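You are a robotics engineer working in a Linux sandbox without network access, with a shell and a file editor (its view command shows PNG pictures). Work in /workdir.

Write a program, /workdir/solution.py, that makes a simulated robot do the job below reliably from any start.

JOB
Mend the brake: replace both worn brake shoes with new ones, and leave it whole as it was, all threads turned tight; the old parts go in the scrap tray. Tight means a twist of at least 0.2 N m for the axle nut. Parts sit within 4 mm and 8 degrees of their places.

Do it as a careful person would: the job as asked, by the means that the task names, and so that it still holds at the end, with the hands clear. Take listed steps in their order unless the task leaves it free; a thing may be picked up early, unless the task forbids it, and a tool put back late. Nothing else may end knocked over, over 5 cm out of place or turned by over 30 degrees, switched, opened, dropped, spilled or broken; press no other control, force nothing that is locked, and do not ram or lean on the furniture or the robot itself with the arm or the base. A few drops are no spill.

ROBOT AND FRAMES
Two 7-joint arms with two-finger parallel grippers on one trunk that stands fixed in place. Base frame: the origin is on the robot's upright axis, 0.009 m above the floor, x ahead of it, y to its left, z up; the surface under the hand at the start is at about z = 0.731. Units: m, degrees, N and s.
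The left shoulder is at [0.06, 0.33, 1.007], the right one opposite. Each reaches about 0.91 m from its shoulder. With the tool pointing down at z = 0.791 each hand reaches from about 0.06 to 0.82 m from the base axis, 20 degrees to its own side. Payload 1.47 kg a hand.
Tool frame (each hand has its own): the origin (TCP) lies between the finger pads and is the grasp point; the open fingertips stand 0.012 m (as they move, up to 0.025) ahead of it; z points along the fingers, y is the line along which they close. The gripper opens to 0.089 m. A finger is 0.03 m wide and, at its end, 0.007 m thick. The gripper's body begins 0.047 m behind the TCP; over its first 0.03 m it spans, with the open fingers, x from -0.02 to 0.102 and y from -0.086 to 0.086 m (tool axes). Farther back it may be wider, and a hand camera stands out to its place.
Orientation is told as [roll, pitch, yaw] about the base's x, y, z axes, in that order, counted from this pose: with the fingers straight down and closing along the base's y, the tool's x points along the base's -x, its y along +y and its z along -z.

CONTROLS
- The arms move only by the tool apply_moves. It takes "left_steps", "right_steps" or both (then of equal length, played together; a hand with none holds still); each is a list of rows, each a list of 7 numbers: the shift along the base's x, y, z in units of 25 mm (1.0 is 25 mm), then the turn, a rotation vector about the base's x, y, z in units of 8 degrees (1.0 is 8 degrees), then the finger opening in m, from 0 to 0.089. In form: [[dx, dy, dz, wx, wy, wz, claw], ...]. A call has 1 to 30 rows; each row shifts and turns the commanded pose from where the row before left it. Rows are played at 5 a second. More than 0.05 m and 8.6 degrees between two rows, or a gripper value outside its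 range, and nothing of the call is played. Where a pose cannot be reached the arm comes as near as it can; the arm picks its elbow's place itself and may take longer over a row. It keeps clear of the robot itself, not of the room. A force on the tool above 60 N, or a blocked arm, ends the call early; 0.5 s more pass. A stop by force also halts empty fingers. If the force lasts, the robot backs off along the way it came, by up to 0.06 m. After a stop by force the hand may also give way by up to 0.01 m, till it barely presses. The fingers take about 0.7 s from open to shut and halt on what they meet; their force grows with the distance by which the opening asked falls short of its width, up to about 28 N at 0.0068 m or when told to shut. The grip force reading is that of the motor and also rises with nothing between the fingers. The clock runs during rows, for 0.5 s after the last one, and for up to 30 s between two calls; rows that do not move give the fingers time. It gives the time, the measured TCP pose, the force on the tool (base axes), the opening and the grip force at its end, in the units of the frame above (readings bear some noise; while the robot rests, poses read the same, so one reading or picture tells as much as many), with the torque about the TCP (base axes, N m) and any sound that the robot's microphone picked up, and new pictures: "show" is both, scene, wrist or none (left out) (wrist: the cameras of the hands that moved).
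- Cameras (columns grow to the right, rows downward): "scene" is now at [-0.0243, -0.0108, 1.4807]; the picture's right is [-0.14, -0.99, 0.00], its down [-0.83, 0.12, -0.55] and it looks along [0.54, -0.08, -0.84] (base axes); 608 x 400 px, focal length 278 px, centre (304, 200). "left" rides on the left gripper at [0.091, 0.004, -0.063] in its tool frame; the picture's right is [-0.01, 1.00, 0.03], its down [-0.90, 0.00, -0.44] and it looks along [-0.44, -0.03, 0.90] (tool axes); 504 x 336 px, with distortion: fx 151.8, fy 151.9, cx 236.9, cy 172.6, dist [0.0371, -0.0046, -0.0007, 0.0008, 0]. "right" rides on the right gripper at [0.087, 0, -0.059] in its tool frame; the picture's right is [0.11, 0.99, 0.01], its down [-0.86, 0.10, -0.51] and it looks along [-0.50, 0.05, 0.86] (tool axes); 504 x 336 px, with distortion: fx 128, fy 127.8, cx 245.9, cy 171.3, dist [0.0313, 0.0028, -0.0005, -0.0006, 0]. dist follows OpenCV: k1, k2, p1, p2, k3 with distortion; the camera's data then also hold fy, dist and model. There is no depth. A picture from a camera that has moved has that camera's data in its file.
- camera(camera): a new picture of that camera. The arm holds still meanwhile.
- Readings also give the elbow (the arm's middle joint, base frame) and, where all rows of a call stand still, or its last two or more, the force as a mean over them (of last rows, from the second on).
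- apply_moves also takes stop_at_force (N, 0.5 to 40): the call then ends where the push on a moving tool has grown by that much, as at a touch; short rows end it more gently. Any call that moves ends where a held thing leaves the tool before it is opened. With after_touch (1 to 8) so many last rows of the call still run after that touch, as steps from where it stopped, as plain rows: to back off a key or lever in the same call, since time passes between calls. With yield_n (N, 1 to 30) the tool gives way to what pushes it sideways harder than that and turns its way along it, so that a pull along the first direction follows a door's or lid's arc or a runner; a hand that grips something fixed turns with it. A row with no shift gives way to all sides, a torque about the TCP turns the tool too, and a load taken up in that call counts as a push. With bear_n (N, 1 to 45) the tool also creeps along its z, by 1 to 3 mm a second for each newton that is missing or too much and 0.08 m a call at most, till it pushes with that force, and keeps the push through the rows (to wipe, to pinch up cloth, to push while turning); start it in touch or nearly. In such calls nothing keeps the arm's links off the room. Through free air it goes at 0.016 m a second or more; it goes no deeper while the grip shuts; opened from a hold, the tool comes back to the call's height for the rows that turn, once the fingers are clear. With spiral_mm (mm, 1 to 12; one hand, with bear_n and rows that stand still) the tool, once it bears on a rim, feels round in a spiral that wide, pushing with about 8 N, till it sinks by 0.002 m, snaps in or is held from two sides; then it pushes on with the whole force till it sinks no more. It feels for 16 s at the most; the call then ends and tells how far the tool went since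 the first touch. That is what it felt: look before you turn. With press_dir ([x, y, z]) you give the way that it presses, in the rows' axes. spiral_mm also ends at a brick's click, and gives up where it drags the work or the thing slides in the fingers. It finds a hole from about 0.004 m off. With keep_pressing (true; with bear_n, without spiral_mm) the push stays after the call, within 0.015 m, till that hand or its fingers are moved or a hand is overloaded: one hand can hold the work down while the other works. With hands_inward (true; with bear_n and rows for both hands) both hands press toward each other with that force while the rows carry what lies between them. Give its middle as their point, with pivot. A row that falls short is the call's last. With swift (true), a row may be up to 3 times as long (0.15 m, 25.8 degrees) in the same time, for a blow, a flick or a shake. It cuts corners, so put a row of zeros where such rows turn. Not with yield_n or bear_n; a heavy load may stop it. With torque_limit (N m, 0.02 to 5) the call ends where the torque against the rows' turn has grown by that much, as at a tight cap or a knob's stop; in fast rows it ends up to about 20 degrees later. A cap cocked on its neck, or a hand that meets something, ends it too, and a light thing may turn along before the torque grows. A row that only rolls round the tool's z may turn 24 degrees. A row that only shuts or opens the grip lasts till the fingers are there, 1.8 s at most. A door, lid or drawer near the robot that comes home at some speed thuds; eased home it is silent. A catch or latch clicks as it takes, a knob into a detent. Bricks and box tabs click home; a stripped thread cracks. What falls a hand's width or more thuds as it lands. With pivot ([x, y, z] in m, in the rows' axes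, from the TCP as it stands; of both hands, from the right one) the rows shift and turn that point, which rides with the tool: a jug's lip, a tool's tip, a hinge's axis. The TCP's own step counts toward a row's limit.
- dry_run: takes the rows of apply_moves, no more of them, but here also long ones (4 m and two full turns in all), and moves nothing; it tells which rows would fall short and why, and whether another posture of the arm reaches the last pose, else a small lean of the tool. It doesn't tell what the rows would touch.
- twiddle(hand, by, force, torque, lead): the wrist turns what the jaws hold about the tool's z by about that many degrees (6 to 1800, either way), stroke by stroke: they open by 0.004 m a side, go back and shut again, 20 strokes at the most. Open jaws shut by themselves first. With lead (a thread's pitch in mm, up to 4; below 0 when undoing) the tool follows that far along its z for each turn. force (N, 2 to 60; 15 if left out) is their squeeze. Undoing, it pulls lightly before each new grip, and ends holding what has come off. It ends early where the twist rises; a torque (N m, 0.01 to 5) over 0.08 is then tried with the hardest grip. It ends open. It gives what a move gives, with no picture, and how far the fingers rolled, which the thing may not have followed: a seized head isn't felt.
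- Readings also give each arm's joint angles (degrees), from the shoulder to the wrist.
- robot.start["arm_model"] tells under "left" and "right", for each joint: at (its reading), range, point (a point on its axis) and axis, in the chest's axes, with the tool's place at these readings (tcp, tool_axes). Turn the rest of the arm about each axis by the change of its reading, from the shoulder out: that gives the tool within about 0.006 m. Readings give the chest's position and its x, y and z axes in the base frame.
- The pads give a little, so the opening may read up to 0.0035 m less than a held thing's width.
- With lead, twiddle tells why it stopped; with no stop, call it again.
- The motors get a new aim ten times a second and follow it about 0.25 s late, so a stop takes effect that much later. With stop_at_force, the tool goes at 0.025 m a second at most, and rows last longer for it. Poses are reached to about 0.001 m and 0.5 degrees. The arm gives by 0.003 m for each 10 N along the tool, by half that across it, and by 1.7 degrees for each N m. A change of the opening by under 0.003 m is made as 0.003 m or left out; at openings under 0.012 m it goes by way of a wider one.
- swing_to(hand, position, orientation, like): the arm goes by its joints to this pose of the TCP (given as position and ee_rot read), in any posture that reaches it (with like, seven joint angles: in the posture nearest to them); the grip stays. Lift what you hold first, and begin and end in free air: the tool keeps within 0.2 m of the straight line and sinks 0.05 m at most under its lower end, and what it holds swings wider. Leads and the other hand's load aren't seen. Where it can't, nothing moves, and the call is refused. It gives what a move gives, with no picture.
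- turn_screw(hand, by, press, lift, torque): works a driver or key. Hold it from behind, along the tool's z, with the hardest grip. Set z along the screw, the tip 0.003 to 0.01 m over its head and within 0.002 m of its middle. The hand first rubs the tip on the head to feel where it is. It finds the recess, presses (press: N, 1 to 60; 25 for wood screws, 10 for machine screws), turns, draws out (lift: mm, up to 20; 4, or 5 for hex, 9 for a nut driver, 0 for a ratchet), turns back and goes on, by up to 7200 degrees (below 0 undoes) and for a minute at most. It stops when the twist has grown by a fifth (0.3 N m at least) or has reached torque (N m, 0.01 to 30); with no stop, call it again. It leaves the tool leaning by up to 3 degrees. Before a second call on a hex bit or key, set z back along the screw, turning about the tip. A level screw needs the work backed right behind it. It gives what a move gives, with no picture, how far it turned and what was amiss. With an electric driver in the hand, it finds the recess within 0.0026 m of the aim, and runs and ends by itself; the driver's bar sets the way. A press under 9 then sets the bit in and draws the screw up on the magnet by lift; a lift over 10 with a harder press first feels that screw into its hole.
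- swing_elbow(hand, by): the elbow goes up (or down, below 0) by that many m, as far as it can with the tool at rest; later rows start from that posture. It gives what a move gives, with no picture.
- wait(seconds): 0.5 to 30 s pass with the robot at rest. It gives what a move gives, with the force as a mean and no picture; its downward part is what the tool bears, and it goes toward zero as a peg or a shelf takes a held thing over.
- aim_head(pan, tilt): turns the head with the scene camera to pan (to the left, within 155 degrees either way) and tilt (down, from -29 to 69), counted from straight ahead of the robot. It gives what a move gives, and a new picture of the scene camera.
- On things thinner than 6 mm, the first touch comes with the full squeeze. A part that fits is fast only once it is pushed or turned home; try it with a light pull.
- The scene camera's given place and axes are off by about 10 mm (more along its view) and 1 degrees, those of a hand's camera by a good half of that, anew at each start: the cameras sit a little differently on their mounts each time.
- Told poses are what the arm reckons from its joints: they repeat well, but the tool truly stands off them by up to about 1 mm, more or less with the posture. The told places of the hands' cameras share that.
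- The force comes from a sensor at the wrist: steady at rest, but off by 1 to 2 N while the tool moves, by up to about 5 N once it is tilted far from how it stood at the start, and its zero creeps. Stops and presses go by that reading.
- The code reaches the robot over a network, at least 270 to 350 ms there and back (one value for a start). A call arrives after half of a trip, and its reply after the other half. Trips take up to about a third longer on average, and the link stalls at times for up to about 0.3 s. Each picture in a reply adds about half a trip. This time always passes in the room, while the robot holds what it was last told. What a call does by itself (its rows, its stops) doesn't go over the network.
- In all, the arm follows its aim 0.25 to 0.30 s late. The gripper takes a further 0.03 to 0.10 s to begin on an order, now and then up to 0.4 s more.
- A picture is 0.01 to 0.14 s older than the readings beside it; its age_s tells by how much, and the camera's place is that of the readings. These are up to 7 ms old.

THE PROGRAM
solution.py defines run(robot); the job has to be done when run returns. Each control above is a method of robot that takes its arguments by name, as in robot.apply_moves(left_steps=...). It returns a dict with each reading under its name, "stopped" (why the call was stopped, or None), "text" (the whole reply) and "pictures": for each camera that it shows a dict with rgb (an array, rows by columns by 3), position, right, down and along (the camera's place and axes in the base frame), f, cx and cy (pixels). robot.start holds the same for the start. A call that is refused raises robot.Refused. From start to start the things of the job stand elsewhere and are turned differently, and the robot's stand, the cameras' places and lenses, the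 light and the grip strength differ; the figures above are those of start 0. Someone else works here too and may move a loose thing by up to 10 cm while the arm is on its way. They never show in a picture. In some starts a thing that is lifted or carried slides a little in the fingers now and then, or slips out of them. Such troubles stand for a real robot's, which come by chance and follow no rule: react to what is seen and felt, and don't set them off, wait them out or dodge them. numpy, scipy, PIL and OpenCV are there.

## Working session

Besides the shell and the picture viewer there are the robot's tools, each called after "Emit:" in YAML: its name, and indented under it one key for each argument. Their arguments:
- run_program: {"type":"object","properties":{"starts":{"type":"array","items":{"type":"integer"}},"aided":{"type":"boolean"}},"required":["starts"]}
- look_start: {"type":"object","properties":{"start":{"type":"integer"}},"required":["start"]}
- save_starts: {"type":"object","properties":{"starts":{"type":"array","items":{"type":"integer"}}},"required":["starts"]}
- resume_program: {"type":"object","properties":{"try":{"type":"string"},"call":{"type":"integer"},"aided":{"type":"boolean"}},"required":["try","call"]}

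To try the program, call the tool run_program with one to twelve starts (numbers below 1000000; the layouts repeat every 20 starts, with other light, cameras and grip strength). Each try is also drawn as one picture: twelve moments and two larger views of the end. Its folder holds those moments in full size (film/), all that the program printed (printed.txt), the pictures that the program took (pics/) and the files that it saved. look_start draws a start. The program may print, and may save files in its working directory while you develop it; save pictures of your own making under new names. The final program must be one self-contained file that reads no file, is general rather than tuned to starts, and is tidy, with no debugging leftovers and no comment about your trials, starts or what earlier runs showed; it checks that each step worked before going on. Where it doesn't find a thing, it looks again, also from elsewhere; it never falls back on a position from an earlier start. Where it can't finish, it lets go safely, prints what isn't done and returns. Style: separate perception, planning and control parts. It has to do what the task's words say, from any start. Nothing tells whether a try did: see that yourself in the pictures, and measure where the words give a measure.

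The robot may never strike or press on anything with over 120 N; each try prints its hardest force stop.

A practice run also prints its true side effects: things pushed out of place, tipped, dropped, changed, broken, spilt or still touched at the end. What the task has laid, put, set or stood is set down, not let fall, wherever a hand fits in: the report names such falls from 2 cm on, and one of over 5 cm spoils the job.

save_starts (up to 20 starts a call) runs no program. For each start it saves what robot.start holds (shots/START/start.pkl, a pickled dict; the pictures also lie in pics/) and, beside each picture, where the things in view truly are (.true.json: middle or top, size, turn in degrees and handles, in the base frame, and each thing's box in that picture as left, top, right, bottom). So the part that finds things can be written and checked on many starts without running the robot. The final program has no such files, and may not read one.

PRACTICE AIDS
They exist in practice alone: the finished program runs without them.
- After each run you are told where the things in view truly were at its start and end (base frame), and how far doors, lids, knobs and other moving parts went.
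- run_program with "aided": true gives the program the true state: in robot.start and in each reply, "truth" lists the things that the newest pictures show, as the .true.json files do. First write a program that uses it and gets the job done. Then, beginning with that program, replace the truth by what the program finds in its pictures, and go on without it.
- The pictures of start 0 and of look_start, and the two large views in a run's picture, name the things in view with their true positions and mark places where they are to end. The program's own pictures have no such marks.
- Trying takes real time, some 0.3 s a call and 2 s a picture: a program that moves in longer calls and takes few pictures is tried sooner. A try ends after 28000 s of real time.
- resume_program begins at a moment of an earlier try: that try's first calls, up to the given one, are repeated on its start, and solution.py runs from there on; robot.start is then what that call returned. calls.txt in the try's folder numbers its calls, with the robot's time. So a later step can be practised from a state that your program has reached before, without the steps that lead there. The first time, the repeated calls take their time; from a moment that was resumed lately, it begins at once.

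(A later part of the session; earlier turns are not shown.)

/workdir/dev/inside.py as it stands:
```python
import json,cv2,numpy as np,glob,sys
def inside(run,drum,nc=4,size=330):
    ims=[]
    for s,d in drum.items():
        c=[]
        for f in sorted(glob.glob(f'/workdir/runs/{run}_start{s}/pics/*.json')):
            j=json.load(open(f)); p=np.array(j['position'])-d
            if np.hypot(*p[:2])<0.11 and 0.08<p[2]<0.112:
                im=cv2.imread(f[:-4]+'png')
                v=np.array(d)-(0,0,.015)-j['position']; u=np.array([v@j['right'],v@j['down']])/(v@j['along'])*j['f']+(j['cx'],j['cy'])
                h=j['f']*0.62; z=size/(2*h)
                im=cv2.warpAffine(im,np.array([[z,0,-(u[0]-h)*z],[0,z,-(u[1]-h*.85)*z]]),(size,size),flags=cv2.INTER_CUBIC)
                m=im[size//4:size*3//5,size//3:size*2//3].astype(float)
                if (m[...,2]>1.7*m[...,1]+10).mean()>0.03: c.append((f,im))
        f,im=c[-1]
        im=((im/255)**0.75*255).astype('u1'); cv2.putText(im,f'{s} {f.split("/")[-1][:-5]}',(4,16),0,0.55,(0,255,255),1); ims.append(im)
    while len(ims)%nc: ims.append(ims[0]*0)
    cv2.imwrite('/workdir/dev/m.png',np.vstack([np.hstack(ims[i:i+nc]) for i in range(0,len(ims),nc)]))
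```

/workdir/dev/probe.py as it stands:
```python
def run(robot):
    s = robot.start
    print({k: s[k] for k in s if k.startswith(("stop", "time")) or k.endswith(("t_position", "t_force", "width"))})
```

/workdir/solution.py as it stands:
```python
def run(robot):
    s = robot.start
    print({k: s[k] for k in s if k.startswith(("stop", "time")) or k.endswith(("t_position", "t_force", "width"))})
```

Emit:
run_program:
  starts: [314]
  aided: true

```text
start 314: the program ran to its end; ended at 1400 s after 419 calls; force stops 0; side effects: none; picture: runs/057_start314/film.png
truly, at the start (base frame, m): new brake shoe middle [0.48, -0.248, 0.754], turned -90.0 degrees; new brake shoe middle [0.425, -0.14, 0.754], turned -68.0 degrees; ribbed alloy drum middle [0.452, 0.007, 0.809], turned -89.0 degrees; axle washer middle [0.452, 0.007, 0.842], turned -89.0 degrees; axle nut middle [0.452, 0.007, 0.852], turned -3.0 degrees; scrap top [0.441, 0.219, 0.746], turned -92.0 degrees; cylinder barrel middle [0.328, -0.385, 0.782], turned -85.0 degrees; cylinder head middle [0.484, -0.404, 0.764], turned -104.0 degrees; scrap tray middle [0.441, 0.219, 0.756], turned -92.0 degrees; dowel pin middle [0.373, -0.492, 0.766], turned -89.0 degrees; head washer middle [0.323, -0.492, 0.774], turned -89.0 degrees
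truly, at the end (base frame, m): ribbed alloy drum middle [0.451, 0.007, 0.809], turned -89.0 degrees; axle washer middle [0.452, 0.008, 0.842], turned 46.0 degrees; axle nut middle [0.452, 0.007, 0.85], turned -123.0 degrees; worn brake shoe middle [0.442, 0.268, 0.758], turned -88.0 degrees; worn brake shoe middle [0.44, 0.168, 0.758], turned 89.0 degrees; scrap top [0.441, 0.219, 0.746], turned -92.0 degrees; head washer middle [0.323, -0.492, 0.774], turned -89.0 degrees; head washer middle [0.324, -0.54, 0.774], turned -89.0 degrees; cylinder barrel middle [0.328, -0.385, 0.782], turned -85.0 degrees; head washer middle [0.325, -0.588, 0.774], turned -89.0 degrees; spark plug middle [0.375, -0.588, 0.785], turned -89.0 degrees; reed valve middle [0.377, -0.684, 0.764], turned -89.0 degrees; cylinder head middle [0.484, -0.404, 0.764], turned -104.0 degrees
[335 1027s] SETBACK the washer is not where it was
The brake
```

```bash
cd /workdir; cp dev/final_048.py solution.py; md5sum solution.py; d=$(ls -d runs/*_start314 | tail -1); echo $d; grep -B8 -A5 STOPS $d/trace.txt | cut -c1-260
```

```text
d484c5ed75184cfdace9c679cbd8be01  solution.py
runs/057_start314
```

```bash
cd /workdir; cp dev/probe.py solution.py
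```

```text
(no output)
```

Emit:
resume_program:
  try: "050_start314"
  call: 279

```text
start 314: the program ran to its end; ended at 830 s after 0 calls; force stops 0; side effects: bk shoe0 is still touched; picture: runs/058_start314/film.png
truly, at the start (base frame, m): new brake shoe middle [0.48, -0.248, 0.754], turned -90.0 degrees; new brake shoe middle [0.425, -0.14, 0.754], turned -68.0 degrees; ribbed alloy drum middle [0.452, 0.007, 0.809], turned -89.0 degrees; axle washer middle [0.452, 0.007, 0.842], turned -89.0 degrees; axle nut middle [0.452, 0.007, 0.852], turned -3.0 degrees; scrap top [0.441, 0.219, 0.746], turned -92.0 degrees; cylinder barrel middle [0.328, -0.385, 0.782], turned -85.0 degrees; cylinder head middle [0.484, -0.404, 0.764], turned -104.0 degrees; scrap tray middle [0.441, 0.219, 0.756], turned -92.0 degrees; dowel pin middle [0.373, -0.492, 0.766], turned -89.0 degrees; head washer middle [0.323, -0.492, 0.774], turned -89.0 degrees
truly, at the end (base frame, m): new brake shoe middle [0.48, -0.249, 0.754], turned -90.0 degrees; new brake shoe middle [0.426, -0.143, 0.754], turned -70.0 degrees; horseshoe return spring middle [0.286, 0.231, 0.747], turned -110.0 degrees; ribbed alloy drum middle [0.305, -0.226, 0.774], turned -89.0 degrees; axle washer middle [0.292, 0.065, 0.745], turned -88.0 degrees; axle nut middle [0.314, -0.076, 0.748], turned 176.0 degrees; worn brake shoe middle [0.471, -0.097, 0.754], turned 81.0 degrees; worn brake shoe middle [0.44, 0.172, 0.758], turned 88.0 degrees; scrap top [0.441, 0.222, 0.746], turned -92.0 degrees; cylinder head middle [0.484, -0.404, 0.764], turned -104.0 degrees; cylinder barrel middle [0.328, -0.385, 0.782], turned -85.0 degrees; dowel pin middle [0.373, -0.492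, 0.766], turned -89.0 degrees; head washer middle [0.323, -0.492, 0.774], turned -89.0 degrees; dowel pin middle [0.374, -0.54, 0.766], turned -89.0 degrees; head washer middle [0.324, -0.54, 0.774], turned -89.0 degrees; spark plug middle [0.375, -0.588, 0.785], turned -89.0 degrees
{'stopped': None, 'time_s': 829.4, 'left_position': [0.3002, 0.4899, 1.0974], 'left_force': [0.0, 0.7, -0.1], 'left_gripper_width': 0.0168, 'right_position': [0.4811, -0.2745, 0.783], 'right_force': [-0.3, 0.0, 0.0], 'right_gripper_width': 0.0083}
```

```bash
cd /workdir; cp dev/final_048.py solution.py; md5sum solution.py runs/050_start323/solution.py
```

```text
d484c5ed75184cfdace9c679cbd8be01  solution.py
d484c5ed75184cfdace9c679cbd8be01  runs/050_start323/solution.py
```

```bash
cd /workdir; cat dev/src/*.py | cmp - solution.py && md5sum solution.py
```

```text
d484c5ed75184cfdace9c679cbd8be01  solution.py
```

Emit:
run_program:
  starts: [325,326,327,328,329,330,331,332,333,334]

```text
start 325: the program ran to its end; ended at 1368 s after 423 calls; force stops 0; side effects: none; picture: runs/059_start325/film.png
truly, at the start (base frame, m): new brake shoe middle [0.481, -0.27, 0.745], turned 139.0 degrees; new brake shoe middle [0.462, -0.156, 0.745], turned -95.0 degrees; ribbed alloy drum middle [0.48, -0.046, 0.796], turned -99.0 degrees; axle washer middle [0.48, -0.046, 0.827], turned -99.0 degrees; axle nut middle [0.48, -0.046, 0.836], turned -124.0 degrees; scrap top [0.498, 0.154, 0.737], turned -107.0 degrees; scrap tray middle [0.498, 0.154, 0.747], turned -107.0 degrees; cylinder barrel middle [0.358, -0.43, 0.772], turned -64.0 degrees; cylinder head middle [0.502, -0.444, 0.756], turned -85.0 degrees
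truly, at the end (base frame, m): ribbed alloy drum middle [0.48, -0.046, 0.796], turned -99.0 degrees; axle washer middle [0.48, -0.046, 0.827], turned -69.0 degrees; axle nut middle [0.48, -0.046, 0.835], turned -82.0 degrees; worn brake shoe middle [0.481, 0.107, 0.749], turned -111.0 degrees; worn brake shoe middle [0.512, 0.203, 0.749], turned 77.0 degrees; scrap top [0.498, 0.154, 0.737], turned -107.0 degrees; head washer middle [0.271, -0.517, 0.765], turned -99.0 degrees; cylinder barrel middle [0.358, -0.43, 0.772], turned -64.0 degrees; head washer middle [0.264, -0.564, 0.765], turned -99.0 degrees; spark plug middle [0.306, -0.619, 0.776], turned -99.0 degrees; head washer middle [0.257, -0.612, 0.765], turned -99.0 degrees; cylinder head middle [0.502, -0.444, 0.756], turned -85.0 degrees; reed valve middle [0.292, -0.714, 0.756], turned -99.0 degrees
Trying again: the new left shoe slipped out of the fingers.
The brake has its new shoes and is closed tight; the worn shoes lie in the scrap tray.

start 326: the program ran to its end; ended at 1402 s after 477 calls; force stops 0; side effects: none; picture: runs/059_start326/film.png
truly, at the start (base frame, m): new brake shoe middle [0.547, -0.081, 0.761], turned 25.0 degrees; new brake shoe middle [0.429, 0.016, 0.761], turned -70.0 degrees; ribbed alloy drum middle [0.498, 0.147, 0.814], turned -79.0 degrees; axle washer middle [0.498, 0.147, 0.846], turned -79.0 degrees; axle nut middle [0.498, 0.147, 0.856], turned 37.0 degrees; scrap top [0.468, 0.346, 0.753], turned -94.0 degrees; cylinder barrel middle [0.472, -0.208, 0.788], turned -62.0 degrees; scrap tray middle [0.468, 0.346, 0.763], turned -94.0 degrees
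truly, at the end (base frame, m): ribbed alloy drum middle [0.499, 0.147, 0.814], turned -79.0 degrees; axle washer middle [0.498, 0.148, 0.846], turned -49.0 degrees; axle nut middle [0.498, 0.147, 0.854], turned -163.0 degrees; worn brake shoe middle [0.469, 0.398, 0.765], turned -85.0 degrees; worn brake shoe middle [0.465, 0.296, 0.765], turned 84.0 degrees; scrap top [0.468, 0.346, 0.753], turned -94.0 degrees; head washer middle [0.481, -0.461, 0.781], turned -79.0 degrees; spark plug middle [0.53, -0.451, 0.792], turned -79.0 degrees; scrap tray middle [0.468, 0.346, 0.763], turned -94.0 degrees; reed valve middle [0.549, -0.545, 0.771], turned -79.0 degrees
Trying again: the new left shoe does not go into its place.
The brake has its new shoes and is closed tight; the worn shoes lie in the scrap tray.

start 327: the program ran to its end; ended at 1127 s after 368 calls; force stops 0; side effects: none; picture: runs/059_start327/film.png
truly, at the start (base frame, m): new brake shoe middle [0.592, -0.2, 0.743], turned -106.0 degrees; new brake shoe middle [0.467, -0.095, 0.743], turned -89.0 degrees; ribbed alloy drum middle [0.564, 0.056, 0.796], turned -103.0 degrees; axle washer middle [0.564, 0.056, 0.829], turned -103.0 degrees; axle nut middle [0.564, 0.056, 0.84], turned 119.0 degrees; scrap top [0.586, 0.255, 0.735], turned -91.0 degrees; cylinder barrel middle [0.372, -0.247, 0.769], turned -56.0 degrees; scrap tray middle [0.586, 0.255, 0.746], turned -91.0 degrees; head washer middle [0.323, -0.399, 0.763], turned -103.0 degrees; head washer middle [0.312, -0.446, 0.763], turned -103.0 degrees; cylinder head middle [0.536, -0.383, 0.753], turned -97.0 degrees
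truly, at the end (base frame, m): ribbed alloy drum middle [0.564, 0.056, 0.796], turned -103.0 degrees; axle washer middle [0.564, 0.056, 0.829], turned -72.0 degrees; axle nut middle [0.564, 0.056, 0.837], turned 141.0 degrees; worn brake shoe middle [0.588, 0.295, 0.747], turned 95.0 degrees; worn brake shoe middle [0.583, 0.204, 0.747], turned 90.0 degrees; scrap top [0.586, 0.255, 0.735], turned -91.0 degrees; head washer middle [0.302, -0.493, 0.763], turned -103.0 degrees; spark plug middle [0.351, -0.504, 0.774], turned -103.0 degrees; head washer middle [0.312, -0.446, 0.763], turned -103.0 degrees; head washer middle [0.323, -0.399, 0.763], turned -103.0 degrees; reed valve middle [0.33, -0.598, 0.753], turned -103.0 degrees; cylinder barrel middle [0.372, -0.247, 0.769], turned -56.0 degrees; cylinder head middle [0.536, -0.383, 0.753], turned -97.0 degrees
The brake has its new shoes and is closed tight; the worn shoes lie in the scrap tray.

start 328: the program ran to its end; ended at 1374 s after 462 calls; force stops 0; side effects: none; picture: runs/059_start328/film.png
truly, at the start (base frame, m): new brake shoe middle [0.641, -0.199, 0.756], turned -83.0 degrees; new brake shoe middle [0.659, -0.059, 0.756], turned -93.0 degrees; ribbed alloy drum middle [0.655, 0.073, 0.81], turned -75.0 degrees; axle washer middle [0.655, 0.073, 0.844], turned -75.0 degrees; axle nut middle [0.655, 0.073, 0.855], turned -110.0 degrees; scrap top [0.612, 0.273, 0.748], turned -63.0 degrees; scrap tray middle [0.612, 0.273, 0.757], turned -63.0 degrees
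truly, at the end (base frame, m): ribbed alloy drum middle [0.655, 0.074, 0.81], turned -75.0 degrees; axle washer middle [0.655, 0.074, 0.844], turned -75.0 degrees; axle nut middle [0.655, 0.073, 0.852], turned -100.0 degrees; worn brake shoe middle [0.595, 0.31, 0.76], turned 120.0 degrees; worn brake shoe middle [0.629, 0.235, 0.76], turned 118.0 degrees; scrap top [0.612, 0.273, 0.748], turned -63.0 degrees
Trying again: the new left shoe slipped out of the fingers.
The brake has its new shoes and is closed tight; the worn shoes lie in the scrap tray.

start 329: the program ran to its end; ended at 1216 s after 382 calls; force stops 0; side effects: none; picture: runs/059_start329/film.png
truly, at the start (base frame, m): new brake shoe middle [0.532, -0.266, 0.748], turned 76.0 degrees; new brake shoe middle [0.31, -0.119, 0.748], turned -65.0 degrees; ribbed alloy drum middle [0.401, -0.002, 0.8], turned -91.0 degrees; axle washer middle [0.401, -0.002, 0.833], turned -91.0 degrees; axle nut middle [0.401, -0.002, 0.842], turned 44.0 degrees; scrap top [0.396, 0.218, 0.741], turned -91.0 degrees; scrap tray middle [0.396, 0.218, 0.75], turned -91.0 degrees; brake leaflet middle [0.683, 0.045, 0.864], turned -81.0 degrees; cylinder barrel middle [0.275, -0.378, 0.777], turned -71.0 degrees
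truly, at the end (base frame, m): ribbed alloy drum middle [0.402, -0.002, 0.8], turned -91.0 degrees; axle washer middle [0.402, -0.001, 0.833], turned 60.0 degrees; axle nut middle [0.401, -0.002, 0.84], turned -172.0 degrees; worn brake shoe middle [0.395, 0.168, 0.752], turned -88.0 degrees; worn brake shoe middle [0.397, 0.268, 0.752], turned 85.0 degrees; scrap top [0.396, 0.218, 0.741], turned -91.0 degrees; head washer middle [0.26, -0.497, 0.769], turned -91.0 degrees; head washer middle [0.259, -0.545, 0.769], turned -91.0 degrees; cylinder barrel middle [0.275, -0.378, 0.777], turned -71.0 degrees; spark plug middle [0.309, -0.594, 0.78], turned -91.0 degrees; head washer middle [0.259, -0.593, 0.769], turned -91.0 degrees; reed valve middle [0.307, -0.69, 0.759], turned -91.0 degrees; cylinder head middle [0.512, -0.424, 0.759], turned -66.0 degrees
The brake has its new shoes and is closed tight; the worn shoes lie in the scrap tray.

start 330: the program ran to its end; ended at 1353 s after 439 calls; force stops 0; side effects: none; picture: runs/059_start330/film.png
truly, at the start (base frame, m): new brake shoe middle [0.676, -0.208, 0.742], turned 10.0 degrees; new brake shoe middle [0.585, -0.107, 0.742], turned -64.0 degrees; ribbed alloy drum middle [0.609, 0.016, 0.796], turned -75.0 degrees; axle washer middle [0.609, 0.016, 0.829], turned -75.0 degrees; axle nut middle [0.609, 0.016, 0.84], turned -84.0 degrees; scrap top [0.568, 0.218, 0.735], turned -73.0 degrees; scrap tray middle [0.568, 0.218, 0.745], turned -73.0 degrees; cylinder barrel middle [0.581, -0.359, 0.77], turned -108.0 degrees
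truly, at the end (base frame, m): ribbed alloy drum middle [0.609, 0.016, 0.796], turned -76.0 degrees; axle washer middle [0.61, 0.016, 0.829], turned 14.0 degrees; axle nut middle [0.609, 0.016, 0.837], turned -148.0 degrees; worn brake shoe middle [0.552, 0.265, 0.747], turned -73.0 degrees; worn brake shoe middle [0.581, 0.169, 0.747], turned 102.0 degrees; scrap top [0.568, 0.218, 0.735], turned -73.0 degrees
Trying again: the drum slipped out of the fingers.
The brake has its new shoes and is closed tight; the worn shoes lie in the scrap tray.

start 331: the program ran to its end; ended at 1260 s after 387 calls; force stops 0; side effects: none; picture: runs/059_start331/film.png
truly, at the start (base frame, m): new brake shoe middle [0.514, -0.4, 0.761], turned 108.0 degrees; new brake shoe middle [0.441, -0.276, 0.761], turned -74.0 degrees; ribbed alloy drum middle [0.512, -0.137, 0.815], turned -102.0 degrees; axle washer middle [0.512, -0.137, 0.848], turned -102.0 degrees; axle nut middle [0.512, -0.137, 0.858], turned -146.0 degrees; scrap top [0.567, 0.062, 0.753], turned -103.0 degrees; cylinder barrel middle [0.309, -0.497, 0.788], turned -117.0 degrees; scrap tray middle [0.567, 0.062, 0.763], turned -103.0 degrees; cylinder head middle [0.535, -0.517, 0.771], turned -55.0 degrees
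truly, at the end (base frame, m): ribbed alloy drum middle [0.513, -0.137, 0.815], turned -101.0 degrees; axle washer middle [0.512, -0.137, 0.848], turned -11.0 degrees; axle nut middle [0.512, -0.137, 0.856], turned -146.0 degrees; worn brake shoe middle [0.558, 0.014, 0.765], turned 79.0 degrees; worn brake shoe middle [0.577, 0.112, 0.765], turned 75.0 degrees; scrap top [0.567, 0.062, 0.753], turned -103.0 degrees; cylinder barrel middle [0.309, -0.497, 0.788], turned -117.0 degrees; head washer middle [0.277, -0.596, 0.78], turned -102.0 degrees; head washer middle [0.267, -0.643, 0.78], turned -102.0 degrees; head washer middle [0.257, -0.69, 0.78], turned -102.0 degrees; spark plug middle [0.306, -0.7, 0.792], turned -102.0 degrees; cylinder head middle [0.535, -0.517, 0.771], turned -55.0 degrees; reed valve middle [0.287, -0.794, 0.771], turned -102.0 degrees
The brake has its new shoes and is closed tight; the worn shoes lie in the scrap tray.

start 332: the program ran to its end; ended at 1282 s after 404 calls; force stops 0; side effects: none; picture: runs/059_start332/film.png
truly, at the start (base frame, m): new brake shoe middle [0.527, -0.206, 0.742], turned -107.0 degrees; new brake shoe middle [0.505, -0.109, 0.742], turned -81.0 degrees; ribbed alloy drum middle [0.449, 0.025, 0.794], turned -87.0 degrees; axle washer middle [0.449, 0.025, 0.826], turned -87.0 degrees; axle nut middle [0.449, 0.025, 0.837], turned -82.0 degrees; scrap top [0.434, 0.235, 0.735], turned -78.0 degrees; cylinder barrel middle [0.356, -0.363, 0.769], turned -76.0 degrees; scrap tray middle [0.434, 0.235, 0.746], turned -78.0 degrees
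truly, at the end (base frame, m): ribbed alloy drum middle [0.45, 0.025, 0.794], turned -87.0 degrees; axle washer middle [0.449, 0.025, 0.826], turned -57.0 degrees; axle nut middle [0.449, 0.025, 0.834], turned -76.0 degrees; worn brake shoe middle [0.426, 0.283, 0.746], turned 97.0 degrees; worn brake shoe middle [0.426, 0.21, 0.746], turned -73.0 degrees; scrap top [0.434, 0.235, 0.735], turned -78.0 degrees; head washer middle [0.341, -0.479, 0.762], turned -87.0 degrees; head washer middle [0.344, -0.527, 0.762], turned -87.0 degrees; head washer middle [0.347, -0.575, 0.762], turned -87.0 degrees; spark plug middle [0.397, -0.572, 0.773], turned -87.0 degrees; cylinder barrel middle [0.356, -0.363, 0.769], turned -76.0 degrees; reed valve middle [0.402, -0.668, 0.753], turned -87.0 degrees
The brake has its new shoes and is closed tight; the worn shoes lie in the scrap tray.

start 333: the program ran to its end; ended at 1280 s after 405 calls; force stops 0; side effects: none; picture: runs/059_start333/film.png
truly, at the start (base frame, m): new brake shoe middle [0.438, -0.237, 0.754], turned 64.0 degrees; new brake shoe middle [0.605, -0.101, 0.754], turned -75.0 degrees; ribbed alloy drum middle [0.538, -0.002, 0.805], turned -82.0 degrees; axle washer middle [0.538, -0.002, 0.836], turned -82.0 degrees; axle nut middle [0.538, -0.002, 0.845], turned -98.0 degrees; scrap top [0.517, 0.199, 0.746], turned -73.0 degrees; scrap tray middle [0.517, 0.199, 0.756], turned -73.0 degrees; cylinder barrel middle [0.529, -0.363, 0.785], turned -112.0 degrees; cylinder head middle [0.714, -0.359, 0.765], turned -117.0 degrees
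truly, at the end (base frame, m): ribbed alloy drum middle [0.538, -0.002, 0.805], turned -82.0 degrees; axle washer middle [0.538, -0.002, 0.836], turned -52.0 degrees; axle nut middle [0.538, -0.002, 0.843], turned 120.0 degrees; worn brake shoe middle [0.533, 0.15, 0.758], turned 101.0 degrees; worn brake shoe middle [0.504, 0.248, 0.758], turned -69.0 degrees; scrap top [0.518, 0.199, 0.746], turned -73.0 degrees; head washer middle [0.472, -0.513, 0.774], turned -82.0 degrees; head washer middle [0.478, -0.561, 0.774], turned -82.0 degrees; head washer middle [0.485, -0.609, 0.774], turned -82.0 degrees; dowel pin middle [0.521, -0.507, 0.767], turned -82.0 degrees; dowel pin middle [0.528, -0.554, 0.767], turned -82.0 degrees; cylinder barrel middle [0.529, -0.363, 0.785], turned -112.0 degrees; spark plug middle [0.534, -0.602, 0.785], turned -82.0 degrees
The brake has its new shoes and is closed tight; the worn shoes lie in the scrap tray.

start 334: the program ran to its end; ended at 1275 s after 390 calls; force stops 0; side effects: none; picture: runs/059_start334/film.png
truly, at the start (base frame, m): new brake shoe middle [0.48, -0.248, 0.754], turned -90.0 degrees; new brake shoe middle [0.425, -0.14, 0.754], turned -68.0 degrees; ribbed alloy drum middle [0.452, 0.007, 0.809], turned -89.0 degrees; axle washer middle [0.452, 0.007, 0.842], turned -89.0 degrees; axle nut middle [0.452, 0.007, 0.852], turned -3.0 degrees; scrap top [0.441, 0.219, 0.746], turned -92.0 degrees; scrap tray middle [0.441, 0.219, 0.756], turned -92.0 degrees; cylinder barrel middle [0.328, -0.385, 0.782], turned -85.0 degrees; brake leaflet middle [0.761, 0.072, 0.885], turned -94.0 degrees; cylinder head middle [0.484, -0.404, 0.764], turned -104.0 degrees; dowel pin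 middle [0.373, -0.492, 0.766], turned -89.0 degrees
truly, at the end (base frame, m): ribbed alloy drum middle [0.452, 0.007, 0.809], turned -89.0 degrees; axle washer middle [0.452, 0.007, 0.842], turned 1.0 degrees; axle nut middle [0.452, 0.007, 0.85], turned -104.0 degrees; worn brake shoe middle [0.443, 0.259, 0.758], turned 91.0 degrees; worn brake shoe middle [0.439, 0.177, 0.758], turned 88.0 degrees; scrap top [0.441, 0.219, 0.746], turned -92.0 degrees; head washer middle [0.323, -0.492, 0.774], turned -89.0 degrees; head washer middle [0.324, -0.54, 0.774], turned -89.0 degrees; cylinder barrel middle [0.328, -0.385, 0.782], turned -85.0 degrees; head washer middle [0.325, -0.588, 0.774], turned -89.0 degrees; spark plug middle [0.375, -0.588, 0.785], turned -89.0 degrees; reed valve middle [0.377, -0.684, 0.764], turned -89.0 degrees; cylinder head middle [0.484, -0.404, 0.764], turned -104.0 degrees
The brake has its new shoes and is closed tight; the worn shoes lie in the scrap tray.
```

```bash
cd /workdir/dev; python - <<'EOF'
from inside import inside
inside('059',{325:(0.48,-0.046,0.796),326:(0.498,0.147,0.814),327:(0.564,0.056,0.796),328:(0.655,0.073,0.81),329:(0.401,-0.002,0.8),330:(0.609,0.016,0.796),331:(0.512,-0.137,0.815),332:(0.449,0.025,0.794),333:(0.538,-0.002,0.805),334:(0.452,0.007,0.809)},nc=5,size=280)
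EOF
cd ..; md5sum solution.py runs/059_start334/solution.py; grep -H "Trying" runs/048_*/printed.txt runs/050_*/printed.txt runs/059_*/printed.txt | sed 's/runs.//; s/.printed.txt:Trying again//'
```

```text
d484c5ed75184cfdace9c679cbd8be01  solution.py
d484c5ed75184cfdace9c679cbd8be01  runs/059_start334/solution.py
048_start300: the new left shoe is not where it was.
048_start302: the drum slipped out of the fingers.
048_start305: the fingers have lost the nut.
050_start314: the washer slipped out of the fingers.
050_start314: the worn right shoe slipped out of the fingers.
050_start314: the new right shoe slipped out of the fingers.
050_start314: the axle nut slipped out of the fingers.
050_start317: the drum is not where it was.
050_start323: the washer is not where it was.
059_start325: the new left shoe slipped out of the fingers.
059_start326: the new left shoe does not go into its place.
059_start328: the new left shoe slipped out of the fingers.
059_start330: the drum slipped out of the fingers.
```

View /workdir/dev/m.png

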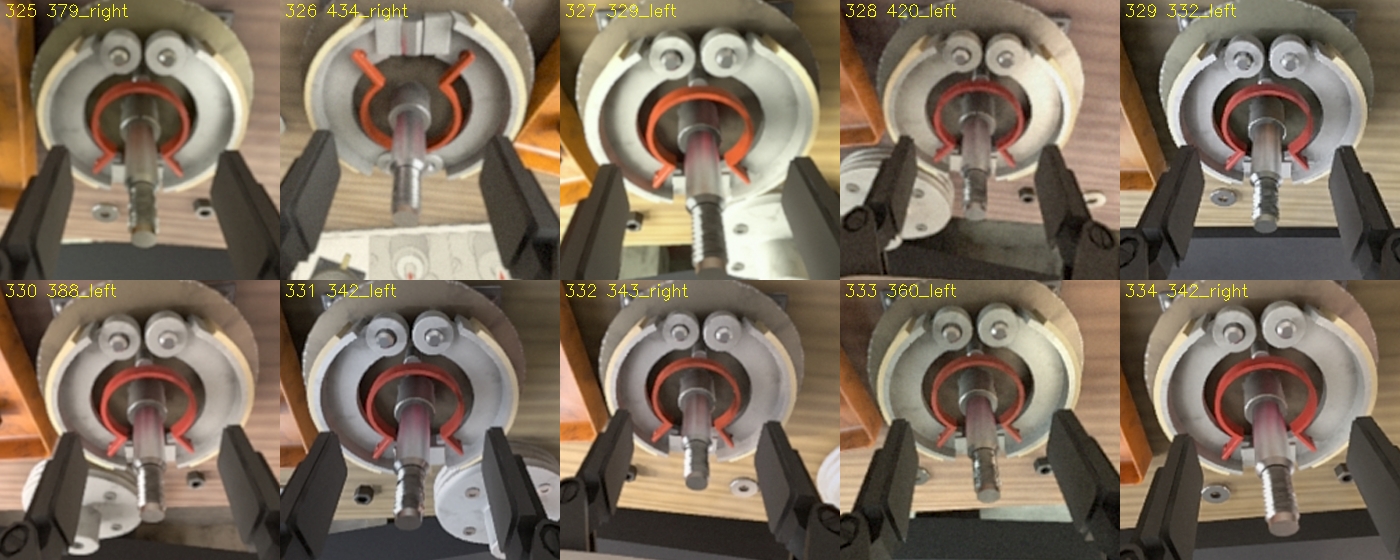

